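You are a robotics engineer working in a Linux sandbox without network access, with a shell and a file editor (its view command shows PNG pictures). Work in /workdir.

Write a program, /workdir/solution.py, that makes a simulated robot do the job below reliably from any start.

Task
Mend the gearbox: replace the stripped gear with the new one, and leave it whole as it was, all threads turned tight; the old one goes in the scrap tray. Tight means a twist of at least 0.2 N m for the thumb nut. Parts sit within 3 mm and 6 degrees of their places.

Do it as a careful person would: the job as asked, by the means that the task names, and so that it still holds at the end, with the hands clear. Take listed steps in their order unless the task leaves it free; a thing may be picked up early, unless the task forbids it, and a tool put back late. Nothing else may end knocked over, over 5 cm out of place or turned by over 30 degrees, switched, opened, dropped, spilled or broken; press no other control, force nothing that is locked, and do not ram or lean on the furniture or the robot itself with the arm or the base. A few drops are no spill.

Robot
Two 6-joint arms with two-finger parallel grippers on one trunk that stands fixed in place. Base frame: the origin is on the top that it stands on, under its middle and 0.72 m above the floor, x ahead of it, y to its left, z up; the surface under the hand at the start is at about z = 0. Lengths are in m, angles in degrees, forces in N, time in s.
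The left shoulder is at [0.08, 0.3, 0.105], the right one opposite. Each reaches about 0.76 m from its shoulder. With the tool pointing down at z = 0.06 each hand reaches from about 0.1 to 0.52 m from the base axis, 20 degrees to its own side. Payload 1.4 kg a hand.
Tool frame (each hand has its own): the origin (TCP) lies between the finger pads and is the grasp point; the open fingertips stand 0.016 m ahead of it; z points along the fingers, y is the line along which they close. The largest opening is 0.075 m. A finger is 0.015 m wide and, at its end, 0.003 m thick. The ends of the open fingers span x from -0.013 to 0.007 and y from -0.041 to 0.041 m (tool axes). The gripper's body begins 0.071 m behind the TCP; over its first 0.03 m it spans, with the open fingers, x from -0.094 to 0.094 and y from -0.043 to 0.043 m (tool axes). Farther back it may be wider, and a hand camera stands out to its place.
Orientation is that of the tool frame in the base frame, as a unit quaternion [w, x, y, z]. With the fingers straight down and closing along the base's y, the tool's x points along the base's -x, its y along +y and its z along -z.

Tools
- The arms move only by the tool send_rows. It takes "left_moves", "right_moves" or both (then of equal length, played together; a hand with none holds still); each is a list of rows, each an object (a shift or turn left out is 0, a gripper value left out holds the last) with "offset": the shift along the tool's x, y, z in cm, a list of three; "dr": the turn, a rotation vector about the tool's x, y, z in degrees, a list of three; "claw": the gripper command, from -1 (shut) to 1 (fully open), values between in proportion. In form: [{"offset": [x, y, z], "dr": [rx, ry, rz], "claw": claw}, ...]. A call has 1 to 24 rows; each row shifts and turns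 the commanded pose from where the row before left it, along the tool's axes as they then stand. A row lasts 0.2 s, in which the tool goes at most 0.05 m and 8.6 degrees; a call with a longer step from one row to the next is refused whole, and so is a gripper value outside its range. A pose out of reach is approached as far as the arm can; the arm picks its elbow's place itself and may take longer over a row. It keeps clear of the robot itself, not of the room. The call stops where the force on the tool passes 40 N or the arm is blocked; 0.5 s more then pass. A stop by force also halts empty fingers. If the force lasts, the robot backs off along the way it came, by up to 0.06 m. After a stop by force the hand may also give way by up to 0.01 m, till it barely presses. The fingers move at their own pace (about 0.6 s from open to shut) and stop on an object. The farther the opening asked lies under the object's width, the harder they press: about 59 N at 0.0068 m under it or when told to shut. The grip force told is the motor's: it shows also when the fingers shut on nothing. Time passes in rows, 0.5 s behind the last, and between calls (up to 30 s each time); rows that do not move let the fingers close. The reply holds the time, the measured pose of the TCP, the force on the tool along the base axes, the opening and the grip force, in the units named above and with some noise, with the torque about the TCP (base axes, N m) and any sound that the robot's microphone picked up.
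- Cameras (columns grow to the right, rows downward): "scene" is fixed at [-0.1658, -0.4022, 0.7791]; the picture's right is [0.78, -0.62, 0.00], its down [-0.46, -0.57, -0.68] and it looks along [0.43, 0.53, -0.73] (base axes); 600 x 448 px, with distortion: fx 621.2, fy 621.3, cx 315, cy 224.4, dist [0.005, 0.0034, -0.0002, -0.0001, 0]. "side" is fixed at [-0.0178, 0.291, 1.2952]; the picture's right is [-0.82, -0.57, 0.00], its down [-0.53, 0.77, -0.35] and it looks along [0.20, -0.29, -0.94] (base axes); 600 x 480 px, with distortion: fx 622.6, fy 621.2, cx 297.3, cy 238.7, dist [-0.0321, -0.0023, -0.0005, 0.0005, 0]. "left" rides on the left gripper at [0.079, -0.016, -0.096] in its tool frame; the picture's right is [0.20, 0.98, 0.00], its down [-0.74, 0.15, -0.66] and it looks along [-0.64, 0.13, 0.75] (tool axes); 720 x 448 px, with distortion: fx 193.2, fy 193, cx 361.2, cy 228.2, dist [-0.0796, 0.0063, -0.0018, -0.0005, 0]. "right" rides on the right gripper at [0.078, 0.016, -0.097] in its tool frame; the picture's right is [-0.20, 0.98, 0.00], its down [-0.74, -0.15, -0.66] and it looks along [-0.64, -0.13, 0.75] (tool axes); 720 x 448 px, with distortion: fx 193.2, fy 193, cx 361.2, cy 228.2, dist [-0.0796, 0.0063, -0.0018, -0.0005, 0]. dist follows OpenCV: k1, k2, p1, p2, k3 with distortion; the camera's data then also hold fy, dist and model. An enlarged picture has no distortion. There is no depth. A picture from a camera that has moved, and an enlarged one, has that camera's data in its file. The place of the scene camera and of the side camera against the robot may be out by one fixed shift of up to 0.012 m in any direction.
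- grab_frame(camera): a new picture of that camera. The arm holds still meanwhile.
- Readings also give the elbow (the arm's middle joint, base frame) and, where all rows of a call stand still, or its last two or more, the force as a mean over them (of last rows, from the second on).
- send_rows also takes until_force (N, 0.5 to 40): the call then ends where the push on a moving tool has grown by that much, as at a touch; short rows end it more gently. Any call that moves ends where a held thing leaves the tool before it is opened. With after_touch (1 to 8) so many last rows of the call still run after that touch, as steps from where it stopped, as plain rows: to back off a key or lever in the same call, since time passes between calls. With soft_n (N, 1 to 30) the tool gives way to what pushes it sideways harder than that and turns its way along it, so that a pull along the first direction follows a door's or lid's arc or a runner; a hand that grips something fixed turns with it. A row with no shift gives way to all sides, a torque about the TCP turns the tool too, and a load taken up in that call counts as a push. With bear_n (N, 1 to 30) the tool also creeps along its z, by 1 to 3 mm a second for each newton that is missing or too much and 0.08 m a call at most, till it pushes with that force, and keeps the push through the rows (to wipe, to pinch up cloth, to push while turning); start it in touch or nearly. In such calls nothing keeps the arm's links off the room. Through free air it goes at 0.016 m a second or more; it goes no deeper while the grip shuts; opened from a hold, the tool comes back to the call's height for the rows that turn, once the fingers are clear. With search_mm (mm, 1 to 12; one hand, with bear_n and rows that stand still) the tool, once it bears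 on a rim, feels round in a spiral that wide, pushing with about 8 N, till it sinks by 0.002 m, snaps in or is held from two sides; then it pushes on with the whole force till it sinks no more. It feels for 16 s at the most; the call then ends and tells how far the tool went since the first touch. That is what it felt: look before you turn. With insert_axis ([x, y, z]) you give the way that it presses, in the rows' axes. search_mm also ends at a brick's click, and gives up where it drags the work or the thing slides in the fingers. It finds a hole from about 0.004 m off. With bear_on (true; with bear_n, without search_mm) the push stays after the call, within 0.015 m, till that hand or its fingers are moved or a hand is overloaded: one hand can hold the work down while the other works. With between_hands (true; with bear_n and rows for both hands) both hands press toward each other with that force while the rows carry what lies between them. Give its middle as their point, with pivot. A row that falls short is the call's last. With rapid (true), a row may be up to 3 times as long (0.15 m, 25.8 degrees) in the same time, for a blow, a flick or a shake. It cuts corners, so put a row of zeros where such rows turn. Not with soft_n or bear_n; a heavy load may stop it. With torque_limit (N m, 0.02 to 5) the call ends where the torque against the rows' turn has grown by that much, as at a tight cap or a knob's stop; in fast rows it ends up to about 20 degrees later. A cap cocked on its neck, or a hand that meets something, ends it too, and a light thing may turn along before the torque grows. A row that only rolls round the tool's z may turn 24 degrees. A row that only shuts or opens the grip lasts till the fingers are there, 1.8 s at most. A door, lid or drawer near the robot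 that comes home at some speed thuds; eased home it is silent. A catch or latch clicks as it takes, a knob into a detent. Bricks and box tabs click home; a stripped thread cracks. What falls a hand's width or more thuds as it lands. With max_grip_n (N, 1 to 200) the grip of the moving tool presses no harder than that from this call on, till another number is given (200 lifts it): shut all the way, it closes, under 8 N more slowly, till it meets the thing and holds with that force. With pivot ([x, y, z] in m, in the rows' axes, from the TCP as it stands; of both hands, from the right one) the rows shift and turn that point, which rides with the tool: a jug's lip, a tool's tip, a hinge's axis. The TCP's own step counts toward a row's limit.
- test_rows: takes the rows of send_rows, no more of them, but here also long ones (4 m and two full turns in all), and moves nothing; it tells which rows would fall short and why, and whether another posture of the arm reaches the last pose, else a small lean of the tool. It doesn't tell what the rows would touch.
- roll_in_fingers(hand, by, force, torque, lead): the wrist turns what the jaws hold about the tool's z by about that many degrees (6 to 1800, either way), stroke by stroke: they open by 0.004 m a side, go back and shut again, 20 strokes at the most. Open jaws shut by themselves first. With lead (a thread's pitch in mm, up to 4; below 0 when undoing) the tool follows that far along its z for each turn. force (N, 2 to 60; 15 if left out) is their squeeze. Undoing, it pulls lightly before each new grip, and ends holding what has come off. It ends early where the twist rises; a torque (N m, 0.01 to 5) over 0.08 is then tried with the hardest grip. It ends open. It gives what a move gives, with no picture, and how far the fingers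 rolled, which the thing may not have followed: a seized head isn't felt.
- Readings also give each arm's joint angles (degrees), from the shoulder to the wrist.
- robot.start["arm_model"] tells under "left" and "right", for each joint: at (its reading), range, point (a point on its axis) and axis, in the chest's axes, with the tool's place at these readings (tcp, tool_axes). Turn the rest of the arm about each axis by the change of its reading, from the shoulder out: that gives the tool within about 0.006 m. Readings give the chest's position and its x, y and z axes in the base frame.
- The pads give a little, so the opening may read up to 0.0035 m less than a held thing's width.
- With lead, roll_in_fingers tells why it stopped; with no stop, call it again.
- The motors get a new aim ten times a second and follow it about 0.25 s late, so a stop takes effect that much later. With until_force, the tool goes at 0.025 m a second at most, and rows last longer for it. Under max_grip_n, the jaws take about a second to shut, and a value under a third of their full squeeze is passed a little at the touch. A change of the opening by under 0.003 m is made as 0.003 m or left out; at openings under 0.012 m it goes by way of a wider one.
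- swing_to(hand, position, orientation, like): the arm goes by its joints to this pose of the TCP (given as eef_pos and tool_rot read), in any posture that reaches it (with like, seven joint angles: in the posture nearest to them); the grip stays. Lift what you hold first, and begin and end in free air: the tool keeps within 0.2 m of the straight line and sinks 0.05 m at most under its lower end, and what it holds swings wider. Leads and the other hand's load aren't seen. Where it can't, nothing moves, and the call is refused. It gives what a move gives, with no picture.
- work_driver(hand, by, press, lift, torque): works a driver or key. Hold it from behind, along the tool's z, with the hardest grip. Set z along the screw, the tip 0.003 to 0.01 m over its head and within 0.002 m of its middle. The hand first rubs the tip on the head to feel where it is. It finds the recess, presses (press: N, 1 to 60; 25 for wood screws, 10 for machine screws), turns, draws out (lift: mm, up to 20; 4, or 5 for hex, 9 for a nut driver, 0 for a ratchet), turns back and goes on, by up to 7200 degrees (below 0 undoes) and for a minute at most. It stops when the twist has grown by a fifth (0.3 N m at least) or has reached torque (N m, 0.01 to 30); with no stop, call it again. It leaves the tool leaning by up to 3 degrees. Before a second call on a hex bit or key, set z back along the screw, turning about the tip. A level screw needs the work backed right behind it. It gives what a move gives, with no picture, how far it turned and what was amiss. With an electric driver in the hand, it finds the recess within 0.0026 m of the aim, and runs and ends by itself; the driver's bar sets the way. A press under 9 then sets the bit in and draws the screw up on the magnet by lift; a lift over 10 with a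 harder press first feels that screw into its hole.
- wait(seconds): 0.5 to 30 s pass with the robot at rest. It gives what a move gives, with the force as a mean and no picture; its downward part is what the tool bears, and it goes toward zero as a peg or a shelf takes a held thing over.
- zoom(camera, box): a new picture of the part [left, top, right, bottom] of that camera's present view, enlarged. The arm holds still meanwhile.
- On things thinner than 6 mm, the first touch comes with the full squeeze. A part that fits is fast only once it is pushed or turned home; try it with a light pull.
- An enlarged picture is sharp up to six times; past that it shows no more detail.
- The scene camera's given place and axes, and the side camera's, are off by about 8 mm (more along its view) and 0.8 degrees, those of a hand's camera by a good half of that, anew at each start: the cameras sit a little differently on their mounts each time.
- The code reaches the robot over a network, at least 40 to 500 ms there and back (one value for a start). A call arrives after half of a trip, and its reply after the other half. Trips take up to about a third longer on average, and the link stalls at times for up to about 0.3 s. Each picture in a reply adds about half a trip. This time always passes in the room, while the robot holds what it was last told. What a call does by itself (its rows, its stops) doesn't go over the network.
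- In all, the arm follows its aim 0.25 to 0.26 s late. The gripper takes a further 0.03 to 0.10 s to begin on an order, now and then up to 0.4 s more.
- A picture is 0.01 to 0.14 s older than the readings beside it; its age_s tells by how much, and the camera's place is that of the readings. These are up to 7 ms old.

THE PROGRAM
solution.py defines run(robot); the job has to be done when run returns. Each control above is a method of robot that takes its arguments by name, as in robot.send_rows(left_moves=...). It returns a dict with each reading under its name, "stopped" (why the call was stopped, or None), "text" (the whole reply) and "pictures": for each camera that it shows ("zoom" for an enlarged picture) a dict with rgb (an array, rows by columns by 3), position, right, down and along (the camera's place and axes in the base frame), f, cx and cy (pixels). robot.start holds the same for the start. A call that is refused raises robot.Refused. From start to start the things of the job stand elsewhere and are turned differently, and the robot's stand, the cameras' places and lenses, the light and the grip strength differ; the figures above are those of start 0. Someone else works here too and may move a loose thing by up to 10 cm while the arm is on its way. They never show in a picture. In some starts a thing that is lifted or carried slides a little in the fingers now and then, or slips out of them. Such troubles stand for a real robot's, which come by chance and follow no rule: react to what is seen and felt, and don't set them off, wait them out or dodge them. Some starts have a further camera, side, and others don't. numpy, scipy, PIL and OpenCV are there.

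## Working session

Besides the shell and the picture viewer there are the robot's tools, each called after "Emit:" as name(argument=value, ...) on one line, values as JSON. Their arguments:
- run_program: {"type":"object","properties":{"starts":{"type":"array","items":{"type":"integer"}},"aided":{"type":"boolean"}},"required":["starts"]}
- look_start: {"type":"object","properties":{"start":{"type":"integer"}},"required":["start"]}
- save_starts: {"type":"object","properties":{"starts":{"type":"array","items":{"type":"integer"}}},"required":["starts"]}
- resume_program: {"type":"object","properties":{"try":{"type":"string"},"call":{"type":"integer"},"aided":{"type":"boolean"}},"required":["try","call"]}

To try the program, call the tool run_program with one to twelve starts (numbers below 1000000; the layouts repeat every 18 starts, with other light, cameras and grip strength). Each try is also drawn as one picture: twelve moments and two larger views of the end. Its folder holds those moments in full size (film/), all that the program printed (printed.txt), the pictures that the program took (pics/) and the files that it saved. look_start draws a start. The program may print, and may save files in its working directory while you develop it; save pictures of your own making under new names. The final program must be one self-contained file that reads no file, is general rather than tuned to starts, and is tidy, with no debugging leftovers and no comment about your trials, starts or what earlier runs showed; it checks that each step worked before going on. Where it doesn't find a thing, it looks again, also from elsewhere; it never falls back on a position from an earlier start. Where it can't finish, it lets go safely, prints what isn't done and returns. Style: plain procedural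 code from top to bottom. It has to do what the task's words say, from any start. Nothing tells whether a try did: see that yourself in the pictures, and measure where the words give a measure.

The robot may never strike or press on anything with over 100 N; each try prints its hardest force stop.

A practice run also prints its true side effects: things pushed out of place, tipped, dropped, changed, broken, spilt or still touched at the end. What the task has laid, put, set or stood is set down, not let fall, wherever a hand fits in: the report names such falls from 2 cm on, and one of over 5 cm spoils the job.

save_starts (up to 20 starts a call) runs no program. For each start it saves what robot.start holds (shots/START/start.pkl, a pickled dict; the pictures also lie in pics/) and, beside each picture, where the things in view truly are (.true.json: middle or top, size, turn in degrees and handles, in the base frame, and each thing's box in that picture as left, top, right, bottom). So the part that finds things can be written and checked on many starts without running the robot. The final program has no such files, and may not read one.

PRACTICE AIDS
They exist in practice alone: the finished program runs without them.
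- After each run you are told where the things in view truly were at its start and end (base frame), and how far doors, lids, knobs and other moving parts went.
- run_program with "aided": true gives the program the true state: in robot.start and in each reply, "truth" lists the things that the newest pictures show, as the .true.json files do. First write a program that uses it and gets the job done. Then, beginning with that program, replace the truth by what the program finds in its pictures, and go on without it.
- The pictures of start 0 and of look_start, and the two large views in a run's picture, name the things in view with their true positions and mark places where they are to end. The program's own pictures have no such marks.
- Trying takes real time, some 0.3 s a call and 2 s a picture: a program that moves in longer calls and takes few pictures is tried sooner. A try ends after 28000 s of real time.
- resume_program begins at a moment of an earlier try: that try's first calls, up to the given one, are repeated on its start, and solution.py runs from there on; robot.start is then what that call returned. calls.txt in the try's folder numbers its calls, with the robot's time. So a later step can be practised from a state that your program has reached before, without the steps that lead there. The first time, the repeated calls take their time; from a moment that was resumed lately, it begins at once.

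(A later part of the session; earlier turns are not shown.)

```bash
cd /workdir && ls && wc -l src/*.py dev/*.py
```

```text
X3.pkl
__pycache__
an.py
an2.py
build.sh
bundle.py
bundle2.py
bundleE.pkl
dev
draw.py
exp_base.py
fing.pkl
fing.py
kin.py
kp.py
lay.py
model0.py
model_p.json
model_t.txt
mont.py
old
pics
plot.py
runs
rz.py
shots
show.py
solution.py
src
start0
tab.py
tr.sh
v
vis.py
  130 src/a_geom.py
   82 src/b_shapes.py
   80 src/c_parts.py
  147 src/d_vision.py
  341 src/e_arm.py
  120 src/f_plan.py
  155 src/g_work.py
   94 dev/debug.py
   72 dev/rough.py
   79 dev/x1.py
   25 dev/x2.py
   49 dev/x3.py
   36 dev/x4.py
   33 dev/x5.py
   35 dev/x6.py
 1478 total
```

```bash
cd /workdir && cat src/a_geom.py src/b_shapes.py
```

```text
"""Mends the winch gearbox: strips it down, swaps the green gear and builds it up again.

Every hand camera is first located against its own fingers. Edge models of the parts are then
fitted to its pictures, which gives the true place of the hand against the gearbox and of the
part in the hand. Model sizes are in mm, everything else is in m and radians.
"""
import cv2
import numpy as np
from scipy.spatial import ConvexHull
from scipy.spatial.transform import Rotation

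MM = 0.001
DEG = np.pi / 180
HANDS = ('left', 'right')
JOINTS = [0, 1, 3, 4, 5, 6]
EYE = np.eye(4)


# ---------------------------------------------------------------- poses and arm kinematics

def turn(vector):
    return cv2.Rodrigues(np.array(vector, float))[0]


def pose(R, p):
    T = np.eye(4)
    T[:3, :3] = R
    T[:3, 3] = p
    return T


def shift(x=0., y=0., z=0., yaw=0.):
    return pose(turn([0, 0, yaw]), [x, y, z])


def inv(T):
    return pose(T[:3, :3].T, -T[:3, :3].T @ T[:3, 3])


def apply(T, points):
    return np.asarray(points) @ T[:3, :3].T + T[:3, 3]


def twist(v):
    return pose(turn(v[3:]), v[:3])


def untwist(T):
    return np.r_[T[:3, 3], Rotation.from_matrix(T[:3, :3]).as_rotvec()]


def yaw_of(T):
    return np.arctan2(T[1, 0] - T[0, 1], T[0, 0] + T[1, 1])


def tilt_of(T):
    return np.arccos(np.clip(T[2, 2], -1, 1))


def wrap(angle, period=2 * np.pi):
    return (angle + period / 2) % period - period / 2


def raised(T, height):
    return shift(z=height) @ T


def pointing_down(x, y, z, yaw=0., pitch=0.):
    """Tool pose; at yaw 0 the camera is on the robot's side, and pitch leans the fingers away from it."""
    return pose(turn([0, 0, yaw]) @ turn([0, np.pi - pitch, 0]), [x, y, z])


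def forward(arm, q):
    """Tool poses and Jacobians for rows of joint angles."""
    R = np.tile(np.eye(3), (len(q), 1, 1))
    p = np.zeros((len(q), 3))
    axes, points = [], []
    for i in range(6):
        axis, point = arm['axis'][i], arm['point'][i]
        K = np.cross(np.eye(3), axis)
        angle = (q[:, i] - arm['at'][i])[:, None, None]
        axes.append(R @ axis)
        points.append(R @ point + p)
        R = R @ (np.eye(3) + np.sin(angle) * K + (1 - np.cos(angle)) * (K @ K))
        p = points[-1] - R @ point
    T = np.tile(EYE, (len(q), 1, 1))
    T[:, :3, :3] = R @ arm['tool'][:3, :3]
    T[:, :3, 3] = R @ arm['tool'][:3, 3] + p
    axes, points = np.stack(axes, 2), np.stack(points, 2)
    return T, np.concatenate([np.cross(axes, T[:, :3, 3, None] - points, axis=1), axes], 1)


def tool_at(arm, q):
    return forward(arm, q[None])[0][0]


def pose_errors(goals, T):
    spin = Rotation.from_matrix(goals[:, :3, :3] @ T[:, :3, :3].transpose(0, 2, 1)).as_rotvec()
    return np.c_[goals[:, :3, 3] - T[:, :3, 3], spin]


def inverse(arm, goals, seed=None, margin=DEG):
    """True joint angles for tool poses. At a joint's end the orientation gives way, not the place."""
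    goals = np.asarray(goals)
    low = arm['range'][:, 0] + arm['offset'] + margin
    high = arm['range'][:, 1] + arm['offset'] - margin
    if seed is None:
        away = goals[:, :2, 3] - 0.044 * goals[:, :2, 0] - arm['point'][0, :2]
        bearing = np.arctan2(away[:, 1], away[:, 0])
        roll = wrap(np.arctan2(-goals[:, 0, 1], goals[:, 1, 1]) - bearing)
        seed = np.tile(np.array([0, 20, 90, 70, 90, 0]) * DEG, (len(goals), 1))
        seed[:, 0] = bearing * np.sign(arm['axis'][0, 2])
        seed[:, 5] = roll * np.sign(arm['axis'][5, 2])
    q = np.clip(np.broadcast_to(seed, (len(goals), 6)), low, high)
    weight = np.array([1, 1, 1, .02, .02, .02])
    for _ in range(25):
        T, J = forward(arm, q)
        error = pose_errors(goals, T) * weight
        J = J * weight[:, None]
        free = np.ones(q.shape, bool)
        for _ in range(2):
            A = J * free[:, None]
            At = A.transpose(0, 2, 1)
            step = np.linalg.solve(At @ A + 1e-6 * np.eye(6), At @ error[..., None])[..., 0]
            free &= ~((q <= low) & (step < 0) | (q >= high) & (step > 0))
        largest = np.abs(step).max(1, keepdims=True)
        q = np.clip(q + step * np.minimum(1, .3 / (largest + 1e-12)), low, high)
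        if largest.max() < 1e-5:
            break
    return q, pose_errors(goals, forward(arm, q)[0])


# ---------------------------------------------------------------- shapes
# A shape is a list of features: edges (points and directions), cylinder flanks and convex solids.

def circle(r, z, x=0., count=24, phase=0.):
    angle = phase + np.arange(count) * 2 * np.pi / count
    return np.c_[x + r * np.cos(angle), r * np.sin(angle), np.full(count, z)]


def line(corners, step=2., closed=False):
    corners = np.asarray(corners, float)
    if closed:
        corners = np.vstack([corners, corners[:1]])
    points, directions = [], []
    for a, b in zip(corners[:-1], corners[1:]):
        length = np.linalg.norm(b - a)
        count = max(1, round(length / step))
        points.append(a + (b - a) * ((np.arange(count) + .5) / count)[:, None])
        directions.append(np.tile((b - a) / length, (count, 1)))
    return {'points': np.vstack(points) * MM, 'directions': np.vstack(directions)}


def ring(r, z, x=0., count=48):
    points = circle(r, z, count=count)
    return {'points': (points + [x, 0, 0]) * MM, 'directions': np.cross([0, 0, 1], points) / r}


def frame(a, b, z, x=0., cut=0., step=2.):
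    edge = line([[a, b, z], [-a, b, z], [-a, -b, z], [a, -b, z]], step, True)
    keep = (np.abs(edge['points'][:, :2]) < np.array([a - cut, b - cut]) * MM).any(1)
    return {'points': edge['points'][keep] + [x * MM, 0, 0], 'directions': edge['directions'][keep]}


def flank(r, z0, z1, x=0.):
    return {'flank': np.array([r, z0, z1, x]) * MM}


def solid(corners):
    corners = np.asarray(corners, float) * MM
    return {'planes': np.unique(ConvexHull(corners).equations.round(7), axis=0)}


def drum(r, z0, z1, x=0.):
    feature = solid(np.vstack([circle(r - .15, z0 + .15, x), circle(r - .15, z1 - .15, x)]))
    levels = np.linspace(z0, z1, 2 + int((z1 - z0) / 10))
    feature['skin'] = np.vstack([circle(r, z, x, int(6 + r)) for z in levels]) * MM
    return feature


def slab(a, b, z0, z1, x=0.):
    feature = solid([[x + i * (a - .15), j * (b - .15), z]
                     for i in (-1, 1) for j in (-1, 1) for z in (z0 + .15, z1 - .15)])
    feature['skin'] = frame(a, b, z1, x, step=6.)['points']
    return feature


def on_finger(side, opening, points):
    return [[x, side * (opening / 2 / MM + y), z] for x, y, z in points]


def finger_shape(opening):
    """The edges of the finger ends that the hand camera sees."""
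    outline = (((-2.5, 0, 16), (5.5, 0, 16)), ((7, .5, 15.2), (7, 2.2, 15.2)), ((-5, 0, 14.3), (-25, 0, -7.5)),
               ((7, 2.95, 13.5), (7, 7.6, -12)), ((7.3, 9.3, -17), (7.7, 19.5, -41.7)))
    core = [(x, y, z) for z, back, thick in ((15, -3, 2), (-12, -28, 7)) for x in (back, 6.6) for y in (.3, thick)]
    shape = []
    for side in (-1, 1):
        shape += [line(on_finger(side, opening, edge), .5 if edge[0][2] > 15 else 1.5) for edge in outline]
        shape.append(solid(on_finger(side, opening, core)))
    return shape


def hand_shape(opening, grow=0.):
    """Solids of the fingers and of the gripper's body."""
    shape = [slab(52, 60, -230, -71, -42)]
    for side in (-1, 1):
        for levels in (((16 + grow, -4, 3), (-13, -30, 8)), ((-13, -30, 8), (-71, -82, 32))):
            corners = [(x, y, z) for z, back, thick in levels
                       for x in (back - grow, 7.5 + grow) for y in (-grow, thick + grow)]
            shape.append(solid(on_finger(side, opening, corners)))
    return shape
```

```bash
cd /workdir && cat model_t.txt && cat model_p.json && cat bundle2.py
```

```text
X_NUT, X_MOTOR, X_BLUE, X_GREEN, X_RED = 112., {xm:-67}, {xb:-24.5}, {xg:18}, {xr:60.5}


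def toothed(profile, count, z, step):
    """An outline that repeats a profile of (angle in degrees, radius) count times."""
    corners = [[r * np.cos(a), r * np.sin(a), z] for k in range(count)
               for a, r in ((angle * DEG + 2 * np.pi * k / count, r) for angle, r in profile)]
    return line(corners, step, True)


BASE = [frame({ba:130}, {bb:40}, {bh:14}), frame({ba0:130}, {bb0:40}, 0), slab(130, 40, 0, 14),
        ring({wr:27.4}, {rz:22.5}, X_RED, 72), drum(27.3, 14, 22.4, X_RED), flank({hr:9}, 26, 53, X_RED),
        drum(8.9, 22, 55, X_RED), flank({tr:7.3}, 64, 73, X_RED), drum(7.3, 55, 74.5, X_RED), drum(5.8, 75, 93, X_RED),
        ring({lr:8.1}, {lz:24}, X_BLUE, 24), drum(8, 14, 24, X_BLUE)]
for x_pin in (-X_NUT, X_NUT):
    BASE += [flank({pf:8}, 16, 54, x_pin), ring({pr:7.9}, {pz:56.4}, x_pin, 32), ring({pi:4.5}, {pz}, x_pin, 24),
             ring({sr:1.9}, {sz:77}, x_pin, 16), drum(7.9, 14, 56, x_pin), drum(2.7, 56, 76, x_pin)]
for x_pin in (X_BLUE, X_GREEN):
    BASE += [ring({nr:2.85}, {nz:64}, x_pin, 20), ring({nr2:4.1}, {nz2:62.5}, x_pin, 24), flank({nf:4}, 26, 60, x_pin),
             drum(4, 14, 62.4, x_pin)]
SHAFT_HEX = [line(circle({xr1:4.2}, {xz1:94.5}, count=6), 1., True), line(circle({xr2:6.35}, {xz2:92}, count=6), 1., True)]
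SHAFT_HEX += [line([corner, corner + [0, 0, 14]], 1.5) for corner in circle({xr2}, 77, count=6)]

COVER = [frame({ca:128}, {cb:24}, {cz:7.2}, cut=5), frame({ca0:128}, {cb0:24}, {cz0:0.2}, cut=5), slab(128, 24, 0.4, 7.2),
         frame({ka:22.8}, {ka}, {kz:14}, X_MOTOR, 3), frame({ka0:22.8}, {ka0}, {cz}, X_MOTOR, 3),
         slab(22.6, 22.6, 7, 13.8, X_MOTOR), ring({cr:9}, {cz1:7.3}, X_RED, 32),
         ring({cp:6}, {cz1}, X_BLUE, 24), ring({cp}, {cz1}, X_GREEN, 24)]
SPOOL = [ring({or:21}, {oz:25.5}, count=64), ring({or1:21.2}, {oz1:19}), ring({or1}, {oz0:0.5}), drum(21, 19, 25.4), drum(21, 0.5, 3.5),
         drum(17, 3.5, 19)]
SPOOL_HEX = [line(circle({oh:6.8}, {oz}, count=6), 1., True)]
MOTOR = [ring({mr:16.6}, {mz:93}), flank({mf:17.1}, 50, 91), ring({mf}, {mz1:85.5}), ring({mf}, {mz2:75}), ring({mf}, {mz3:57}),
         drum(16.6, 47, 92.8), drum(17, 47, 92), slab(18.7, 18.7, 29, 46.5), drum(14, 0, 29)]
MOTOR_BLOCK = [frame({ma:18.7}, {ma}, {mb:46.7}, cut=2)]
COLLAR = [ring({ar:12.1}, {az:10}), ring({ar0:12.1}, {az0:0.8}), ring({ai:8.5}, {az1:10.2}), flank({af:12}, 1.5, 9), drum(11.9, 0.8, 9.9)]
SPACER = [ring({er:8.1}, {ez:10.3}), ring({er0:8.1}, {ez0:0.7}), ring({ei:5.5}, {ez1:10.7}, count=32), flank({ef:8}, 1.5, 9), drum(7.9, 0.7, 10.2)]
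NUT = [ring({ur:3.4}, {uz:14}, count=24), drum(12.2, 3, 13.9)]
NUT_LOBES = [toothed(((0, {u1:13.3}), (7, {u2:12.3}), (15.5, {u2})), 16, {uz}, 1.2)]
GEAR = [ring({gr:9}, {gz:31}), ring({gi:5.4}, {gz1:31.3}, count=32), flank({hr}, 21, 30), ring({wr}, {wz:19}, count=120),
        drum(8.9, 19, 30.8), drum(27.3, 10, 18.8), drum(14, 0, 10)]
GEAR_TEETH = [line([[r * np.cos(a + b * DEG), r * np.sin(a + b * DEG), {tz:17}] for r, b in (({t0:28.3}, side * {ta:3}), ({t1:31.7}, side * {tb:0.8}))])
              for a in np.arange(30) * 12 * DEG for side in (-1, 1)]
{"xm": -67.09898009783971, "xb": -24.559426700408277, "xg": 17.99594535930462, "xr": 60.42226308134603, "ba": 129.66113541358158, "bb": 39.593961383377554, "bh": 14.292950121277784, "ba0": 130.05699119606717, "bb0": 39.697350685197115, "wr": 27.628933073136526, "rz": 23.136435700048988, "hr": 8.784390528704801, "tr": 7.053292343891838, "lr": 8.048837252640578, "lz": 24.155447489876902, "pf": 7.996953650468843, "pr": 7.881738682965073, "pz": 56.72577193779659, "pi": 4.22438212222828, "sr": 2.0268170252098314, "sz": 76.81241066385361, "nr": 3.0508825761553173, "nz": 63.76043231846858, "nr2": 4.059341009753338, "nz2": 62.11731016682567, "nf": 3.9601869093702953, "xr1": 4.2, "xz1": 94.5, "xr2": 6.35, "xz2": 92.0, "ca": 128.0, "cb": 24.0, "cz": 7.368216417800542, "ca0": 128.0, "cb0": 24.0, "cz0": 0.5338429268397018, "ka": 23.5478400446415, "kz": 14.104685305806964, "ka0": 23.474483758457808, "cr": 8.73291291740877, "cz1": 7.595388081897736, "cp": 5.509831229757363, "or": 21.047671262420202, "oz": 25.62747337754546, "or1": 21.102510906682667, "oz1": 18.52341804535836, "oz0": 0.544001222524461, "oh": 6.788810298551636, "mr": 16.62368589518384, "mz": 93.12061049413725, "mf": 17.123830901346537, "mz1": 85.72396152744695, "mz2": 75.00022572212286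, "mz3": 57.32004413791341, "ma": 18.4135293906701, "mb": 47.295801415618726, "ar": 11.900361276008143, "az": 9.991970744725917, "ar0": 11.829026054349178, "az0": 0.7647568915093729, "ai": 8.378670811647039, "az1": 10.580994140686613, "af": 11.783565635654824, "er": 8.08452529394827, "ez": 9.715560984567547, "er0": 8.136585996458832, "ez0": 0.3912772182986787, "ei": 5.312658016506849, "ez1": 10.29627059048183, "ef": 8.043932070363853, "ur": 3.2387118521195895, "uz": 14.65551855288459, "u1": 13.07978654438255, "u2": 11.881206290697028, "gr": 9.038714529153962, "gz": 30.798043346439556, "gi": 5.285833733724252, "gz1": 31.388378424369247, "wz": 19.33243290086621, "tz": 17.05931180169363, "t0": 28.381640607327153, "ta": 3.142138576868897, "t1": 31.93509657077995, "tb": 1.323052991878512}exec(open('/workdir/show.py').read().split("if __name__")[0])
import re,json,os
TEMPLATE=open('/workdir/model_t.txt').read()
P0={k:float(v) for k,v in re.findall(r'\{(\w+):([-\d.]+)\}',TEMPLATE)}
P=dict(P0); P.update({k:v for k,v in (json.load(open('/workdir/model_p.json')) if os.path.exists('/workdir/model_p.json') else {}).items() if k in P0})
def source(P,f=lambda v:repr(float(v))): return re.sub(r'\{(\w+)(:[-\d.]+)?\}',lambda m:f(P[m.group(1)]),TEMPLATE)
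SRC=open('/workdir/src/c_parts.py').read(); HEAD=SRC[:SRC.index('X_NUT, X_MOTOR')]; TAIL=SRC[SRC.index('\n\ndef part_kind'):]
def model(P,light=False):
    g=dict(globals())
    if light: g['drum']=g['slab']=lambda *a:{}
    exec(source(P)+TAIL,g); return g
def shape_for(g,e):
    K=g['KINDS']
    if ':' in e['fit']:
        k=K[e['fit'].split(':')[1]]; return k['body']+k['detail']
    s=list(g['BASE'])
    for n in e['inbox']:
        if n.startswith('nut') and e.get('nutoff'): continue
        s+=seated(K[n]['body'],K[n]['seat'])
    return s
def others_for(g,e):
    a=e['arms'][e.get('hand','right')]; o=[(hand_shape(a['opening'],1.2),inv(a['mount']))]
    if ':' not in e['fit'] and a['holds'] in e['inhand']: o.append((g['KINDS'][a['holds']]['body'],inv(a['mount'])@e['inhand'][a['holds']]))
    return o
def adjust(E,iters=3,fixed=()):
    names=[k for k in P if k not in fixed]
    for it in range(iters):
        g=model(P); G=[model(dict(P,**{k:P[k]+1e-3}),True) for k in names]
        sig=np.array([.05 if k in('xm','xb','xg','xr') else .5 for k in names])
        A=np.diag(1/sig**2); b=-np.array([P[k]-P0[k] for k in names])/sig**2; stat={}; shares={}
        for e in E:
            p=getpic(e); s=shape_for(g,e); o=others_for(g,e); part=':' in e['fit']
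            spread=[.003]*3+([.5*DEG]*2+[.2] if part else [.02]*3)
            if part and it==0 and g['KINDS'][e['fit'].split(':')[1]]['detail']:
                per=g['KINDS'][e['fit'].split(':')[1]]['period']
                f=max((fit_edges(p,s,e['T']@shift(yaw=k*per),o,e['guess']@shift(yaw=k*per+untwist(inv(e['guess'])@e['T'])[5]),spread,(7,4,3)) for k in (0,.25,.5,-.25)),key=lambda f:f['share'])
            else: f=fit_edges(p,s,e['T'],o,e['guess']@shift(yaw=untwist(inv(e['guess'])@e['T'])[5]) if part else e['T'],spread,(5,3))
            T=e['T']=f['T']; shares.setdefault(e['fit'].split(':')[-1],[]).append(round(f['share'],2))
            eye=inv(T)[:3,3]; L,D=edges_of(s,eye); ids=np.concatenate([np.full(len(edges_of([x],eye)[0]),i) for i,x in enumerate(s)])
            C=apply(T,L); u=project(p,C); keep=in_picture(p,C,u); keep[keep]=~hidden(C[keep],[(s,T)]+o)
            L,D,u,ids=L[keep],D[keep],u[keep],ids[keep]
            d=project(p,apply(T,L+1e-4*D))-u; d/=np.linalg.norm(d,axis=1,keepdims=True); n=np.c_[-d[:,1],d[:,0]]
            at,cl=edge_marks(p,u,n,3); v=cl*np.exp(-.5*(at/1.)**2); tot=v.sum(1); r=(v*at).sum(1)/(tot+1e-9); w=tot/(tot+.25)/4
            Jp=np.stack([((project(p,apply(T@twist(x),L))-u)*n).sum(1)/1e-5 for x in np.eye(6)*1e-5],1)
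            Jq=np.zeros((len(L),len(names)))
            for i,gi in enumerate(G):
                L2=edges_of(shape_for(gi,e),eye)[0]
                if len(L2)==len(keep): Jq[:,i]=((project(p,apply(T,L2[keep]))-u)*n).sum(1)/1e-3
            App=Jp.T@(Jp*w[:,None])+np.diag(1/np.array(spread)**2); Apq=Jp.T@(Jq*w[:,None]); X=np.linalg.solve(App,Apq)
            A+=Jq.T@(Jq*w[:,None])-Apq.T@X; b+=Jq.T@(w*r)-X.T@(Jp.T@(w*r))
            for i,k in enumerate(names):
                m=np.abs(Jq[:,i])>1e-3
                if m.any(): st=stat.setdefault(k,[0,0]); st[0]+=v.max(1)[m].sum(); st[1]+=m.sum()
        step=np.linalg.solve(A,b); sd=np.sqrt(np.diag(np.linalg.inv(A)))
        for k,x in zip(names,step): P[k]+=1.3*float(x)
        print(it,'max step',np.abs(step).max().round(3),{k:round(float(np.mean(v)),2) for k,v in shares.items()})
    print('  '.join('%s %.2f(%+.2f,%d%%)'%(k,P[k],P[k]-P0[k],100*stat.get(k,[0,1])[0]/stat.get(k,[0,1])[1]) for k in names))
    json.dump(P,open('/workdir/model_p.json','w'))
def write():
    open('/workdir/src/c_parts.py','w').write(HEAD+source(P,lambda v:('%.2f'%v).rstrip('0').rstrip('.') if abs(v)>.004 else '0')+TAIL)
```

```bash
cd /workdir && cat src/c_parts.py src/d_vision.py
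```

```text
# ---------------------------------------------------------------- the parts
# The gearbox's x axis runs from the motor to the spool; each part's origin is the middle of its foot.

X_NUT, X_MOTOR, X_BLUE, X_GREEN, X_RED = 112., -67., -24.5, 18., 60.5


def toothed(profile, count, z, step):
    """An outline that repeats a profile of (angle in degrees, radius) count times."""
    corners = [[r * np.cos(a), r * np.sin(a), z] for k in range(count)
               for a, r in ((angle * DEG + 2 * np.pi * k / count, r) for angle, r in profile)]
    return line(corners, step, True)


BASE = [frame(130, 40, 14), frame(130, 40, 0), slab(130, 40, 0, 14),
        drum(32, 14, 23, X_RED), drum(9, 23, 55, X_RED), drum(7.5, 55, 75, X_RED), drum(6, 75, 94, X_RED)]
for x_pin in (-X_NUT, X_NUT):
    BASE += [drum(8, 14, 56, x_pin), flank(8, 16, 54, x_pin), drum(2.7, 56, 76, x_pin)]
for x_pin in (X_BLUE, X_GREEN):
    BASE += [drum(4, 14, 62, x_pin)]
BASE += [drum(8, 14, 24, X_BLUE)]

COVER = [frame(128, 24, 7, cut=5), frame(128, 24, 0, cut=5), slab(128, 24, 0, 7), slab(22.5, 22.5, 7, 14, X_MOTOR),
         frame(22.5, 22.5, 7, X_MOTOR, 3), ring(5.2, 7, X_BLUE, 24), ring(5.2, 7, X_GREEN, 24)]
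SPOOL = [ring(21, 26), ring(21, 18), ring(21, 0), drum(21, 18, 26), drum(21, 0, 3.5), drum(17, 3.5, 18)]
SPOOL_HEX = [line(circle(6.5, 26, count=6), 1., True)]
MOTOR = [drum(17, 47, 93), ring(17, 92.5), flank(17, 48, 92), ring(17, 85), ring(17.1, 75), ring(17.1, 56.5),
         slab(19, 19, 29, 47), drum(14, 0, 29)]
MOTOR_BLOCK = [frame(19, 19, 46.7, cut=2)]
COLLAR = [ring(12, 10), ring(12, 0), flank(12, 1, 9), drum(12, 0, 10)]
SPACER = [ring(8, 10), ring(8, 0), ring(4.7, 10, count=24), flank(8, 1, 9), drum(8, 0, 10)]
NUT = [ring(3.4, 14, count=24), drum(13, 3, 14)]
NUT_LOBES = [toothed(((0, 13.3), (7, 12.3), (15.5, 12.3)), 16, 14, 1.2)]
GEAR = [ring(9, 31), ring(4.7, 31, count=24), flank(9, 21, 30), drum(9, 20, 31), drum(28, 10, 20), drum(14, 0, 10)]
GEAR_TEETH = [toothed(((-3.5, 28), (-1, 31.8), (1, 31.8), (3.5, 28)), 30, 18.5, 2.)]


def part_kind(body, detail, period, seat, entry, width, tip, height, radius, free=True):
    """detail: edges that repeat every period degrees; seat: x and z in the gearbox; entry: height of its
    foot when it comes clear; width and tip: where it is gripped; free: any turn about z will do."""
    return {'body': body, 'detail': detail, 'period': period * DEG, 'seat': shift(seat[0] * MM, 0, seat[1] * MM),
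            'entry': entry * MM, 'width': width * MM, 'tip': tip * MM, 'height': height * MM,
            'radius': radius * MM, 'free': free}


KINDS = {
    'spool': part_kind(SPOOL, SPOOL_HEX, 60, (X_RED, 75), 94, 42, 9, 26, 21, False),
    'motor': part_kind(MOTOR, MOTOR_BLOCK, 90, (X_MOTOR, 34), 70, 34, 58, 96, 27, False),
    'collar': part_kind(COLLAR, [], 360, (X_RED, 63), 94, 24, 3, 10, 12),
    'nut by the motor': part_kind(NUT, NUT_LOBES, 22.5, (-X_NUT, 63), 76, 27.5, 8, 14, 14),
    'nut by the spool': part_kind(NUT, NUT_LOBES, 22.5, (X_NUT, 63), 76, 27.5, 5, 14, 14),
    'cover': part_kind(COVER, [], 360, (0, 56), 94, 48, 1, 14, 130, False),
    'spacer': part_kind(SPACER, [], 360, (X_GREEN, 45), 62, 16, 3, 10, 8),
    'blue gear': part_kind(GEAR, GEAR_TEETH, 12, (X_BLUE, 24), 62, 18, 23, 31, 32),
    'stripped gear': part_kind(GEAR, GEAR_TEETH, 12, (X_GREEN, 14), 62, 18, 23, 31, 32),
    'new gear': part_kind(GEAR, GEAR_TEETH, 12, (X_GREEN, 14), 62, 18, 23, 31, 32),
}


def seated(shape, seat):
    """A part's shape in the gearbox's frame."""
    move = seat[:3, 3]
    moved = []
    for feature in shape:
        feature = dict(feature)
        for key in ('points', 'skin'):
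            if key in feature:
                feature[key] = feature[key] + move
        if 'flank' in feature:
            feature['flank'] = feature['flank'] + [0, move[2], move[2], move[0]]
        if 'planes' in feature:
            planes = feature['planes']
            feature['planes'] = np.c_[planes[:, :3], planes[:, 3] - planes[:, :3] @ move]
        moved.append(feature)
    return moved


def skin_of(shape):
    return np.vstack([feature['skin'] for feature in shape if 'skin' in feature])


# ---------------------------------------------------------------- fitting shapes to pictures
# A body is a shape with its pose in the camera's frame.

def camera_pose(pic):
    axes = np.array([pic['right'], pic['down'], pic['along']]).T
    return pose(Rotation.from_matrix(axes).as_matrix(), pic['position'])


def project(pic, points):
    depth = np.maximum(points[..., 2], 1e-3)
    x, y = points[..., 0] / depth, points[..., 1] / depth
    if 'dist' in pic:
        k1, k2, p1, p2 = pic['dist'][:4]
        r = np.minimum(x * x + y * y, 9.)
        k = 1 + k1 * r + k2 * r * r
        x, y = x * k + 2 * p1 * x * y + p2 * (r + 2 * x * x), y * k + p1 * (r + 2 * y * y) + 2 * p2 * x * y
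    return np.stack([pic['cx'] + pic['f'] * x, pic['cy'] + pic.get('fy', pic['f']) * y], -1)


def in_picture(pic, points, pixels):
    height, width = pic['rgb'].shape[:2]
    return (points[..., 2] > .02) & (pixels > 3).all(-1) & (pixels < [width - 4, height - 4]).all(-1)


def edges_of(shape, eye):
    points, directions = [np.zeros((0, 3))], [np.zeros((0, 3))]
    for feature in shape:
        if 'points' in feature:
            points.append(feature['points'])
            directions.append(feature['directions'])
        elif 'flank' in feature:
            r, z0, z1, x = feature['flank']
            away = eye[:2] - [x, 0]
            spread = np.arccos(min(1, r / np.linalg.norm(away)))
            z = np.linspace(z0, z1, 2 + int((z1 - z0) / .0012))
            for angle in np.arctan2(away[1], away[0]) + np.array([-spread, spread]):
                points.append(np.c_[0 * z + x + r * np.cos(angle), 0 * z + r * np.sin(angle), z])
                directions.append(np.tile([0, 0, 1.], (len(z), 1)))
    return np.vstack(points), np.vstack(directions)


def hidden(points, bodies):
    covered = np.zeros(len(points), bool)
    for shape, T in bodies:
        back = inv(T)
        local = apply(back, points)
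        for planes in (feature['planes'] for feature in shape if 'planes' in feature):
            start = local @ planes[:, :3].T + planes[:, 3]
            slope = planes[:, :3] @ back[:3, 3] + planes[:, 3] - start
            cross = -start / np.where(np.abs(slope) < 1e-12, 1e-12, slope)
            enter = np.maximum(np.where(slope < 0, cross, 0).max(1), 0)
            covered |= enter < np.minimum(np.where(slope >= 0, cross, 1).min(1), 1)
    return covered


def seen_edges(pic, shape, T, others):
    """Visible edge points in the shape's frame, their pixels and their normals in the picture."""
    local, directions = edges_of(shape, inv(T)[:3, 3])
    points = apply(T, local)
    pixels = project(pic, points)
    keep = in_picture(pic, points, pixels)
    keep[keep] = ~hidden(points[keep], [(shape, T)] + others)
    along = project(pic, apply(T, local[keep] + 1e-4 * directions[keep])) - pixels[keep]
    along /= np.linalg.norm(along, axis=1, keepdims=True) + 1e-12
    return local[keep], pixels[keep], np.c_[-along[:, 1], along[:, 0]]


def sample(image, pixels):
    pixels = pixels.astype(np.float32)
    return cv2.remap(image, pixels[..., 0], pixels[..., 1], cv2.INTER_LINEAR, borderMode=cv2.BORDER_REPLICATE)


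def tones(pic):
    if 'tones' not in pic:
        pic['tones'] = cv2.GaussianBlur(np.sqrt(pic['rgb'].astype(np.float32) + 12), (0, 0), .7)
    return pic['tones']


def edge_marks(pic, pixels, normals, reach):
    """Where each normal crosses an edge of the picture, and how clear that edge is."""
    steps = np.arange(-reach - 2., reach + 3)
    across = pixels[:, None] + normals[:, None] * steps[:, None]
    along = np.c_[normals[:, 1], -normals[:, 0]][:, None]
    profile = sum(sample(tones(pic), across + k * along) for k in (-1.2, 0, 1.2)) / 3
    slope = np.linalg.norm(profile[:, 2:] - profile[:, :-2], axis=2) / 2
    a, b, c = slope[:, :-2], slope[:, 1:-1], slope[:, 2:]
    peak = (b > a) & (b >= c)
    at = steps[2:-2] + np.where(peak, .5 * (a - c) / np.minimum(a - 2 * b + c, -1e-9), 0)
    return at, np.where(peak, b ** 2 / (b ** 2 + .35 ** 2), 0)


def fit_edges(pic, shape, T, others, expected, spread, reaches):
    """Pulls the shape onto the picture's edges; spread is how far it may be from the expected pose."""
    prior = np.diag(1 / np.asarray(spread, float) ** 2)
    for reach in reaches:
        local, pixels, normals = seen_edges(pic, shape, T, others)
        if len(local) < 12:
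            return {'T': T, 'info': np.zeros((6, 6)), 'share': 0., 'good': 0., 'score': -1.}
        at, clear = edge_marks(pic, pixels, normals, reach)
        J = np.stack([((project(pic, apply(T @ twist(v), local)) - pixels) * normals).sum(1) / 1e-5
                      for v in np.eye(6) * 1e-5], 1)
        gone = untwist(inv(expected) @ T)
        step = np.zeros(6)
        for width in np.geomspace(reach / 2, max(.7, reach / 6), 6):
            votes = clear * np.exp(-.5 * ((at - (J @ step)[:, None]) / width) ** 2)
            total = votes.sum(1)
            weight = total / (total + .25) / (4 * width ** 2)
            info = J.T @ (J * weight[:, None])
            pull = J.T @ (weight * (votes * at).sum(1) / (total + 1e-9))
            step = np.linalg.solve(info + prior, pull - prior @ gone)
        T = T @ twist(step)
    good = (clear * np.exp(-.5 * (at - (J @ step)[:, None]) ** 2)).max(1)
    gone = untwist(inv(expected) @ T)
    return {'T': T, 'info': info, 'share': good.mean(), 'good': good.sum(),
            'score': good.sum() / (len(good) + 10) - .003 * gone @ prior @ gone}


def slide_to_match(pic, shape, T, others, span):
    """Moves the shape across the view, by up to span pixels, to where the edges run as it has them."""
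    local, pixels, normals = seen_edges(pic, shape, T, others)
    if len(local) < 12:
        return T
    if 'grain' not in pic:
        half = cv2.resize(tones(pic), None, fx=.5, fy=.5, interpolation=cv2.INTER_AREA)
        gx, gy = cv2.Sobel(half, cv2.CV_32F, 1, 0) / 8, cv2.Sobel(half, cv2.CV_32F, 0, 1) / 8
        grain = np.dstack([(gx * gx - gy * gy).sum(2), 2 * (gx * gy).sum(2)])
        pic['grain'] = cv2.GaussianBlur(grain / ((gx * gx + gy * gy).sum(2) + .16)[..., None], (0, 0), .8)
    n = max(2, int(span / 2))
    grain = np.pad(pic['grain'], ((n, n), (n, n), (0, 0)))
    wanted = np.c_[normals[:, 0] ** 2 - normals[:, 1] ** 2, 2 * normals.prod(1)].astype(np.float32)
    score = sum(grain[y:y + 2 * n + 1, x:x + 2 * n + 1] @ k
                for (x, y), k in zip(np.round(pixels / 2 - .25).astype(int), wanted))
    y, x = np.unravel_index(score.argmax(), score.shape)
    depth = np.median(apply(T, local)[:, 2])
    return shift(*(2 * np.array([x - n, y - n]) * depth / pic['f'])) @ T


def find_shape(pic, shape, guesses, others, spread, span):
    """The best fit from several guesses; span is how far off they may be, in m."""
    fits = []
    for guess in guesses:
        pixels = min(150, span * pic['f'] / max(.08, guess[2, 3]))
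        for T in (guess, slide_to_match(pic, shape, guess, others, pixels)):
            fits.append(fit_edges(pic, shape, T, others, guess, spread, (9, 5, 3)))
    return max(fits, key=lambda fit: fit['score'])
```

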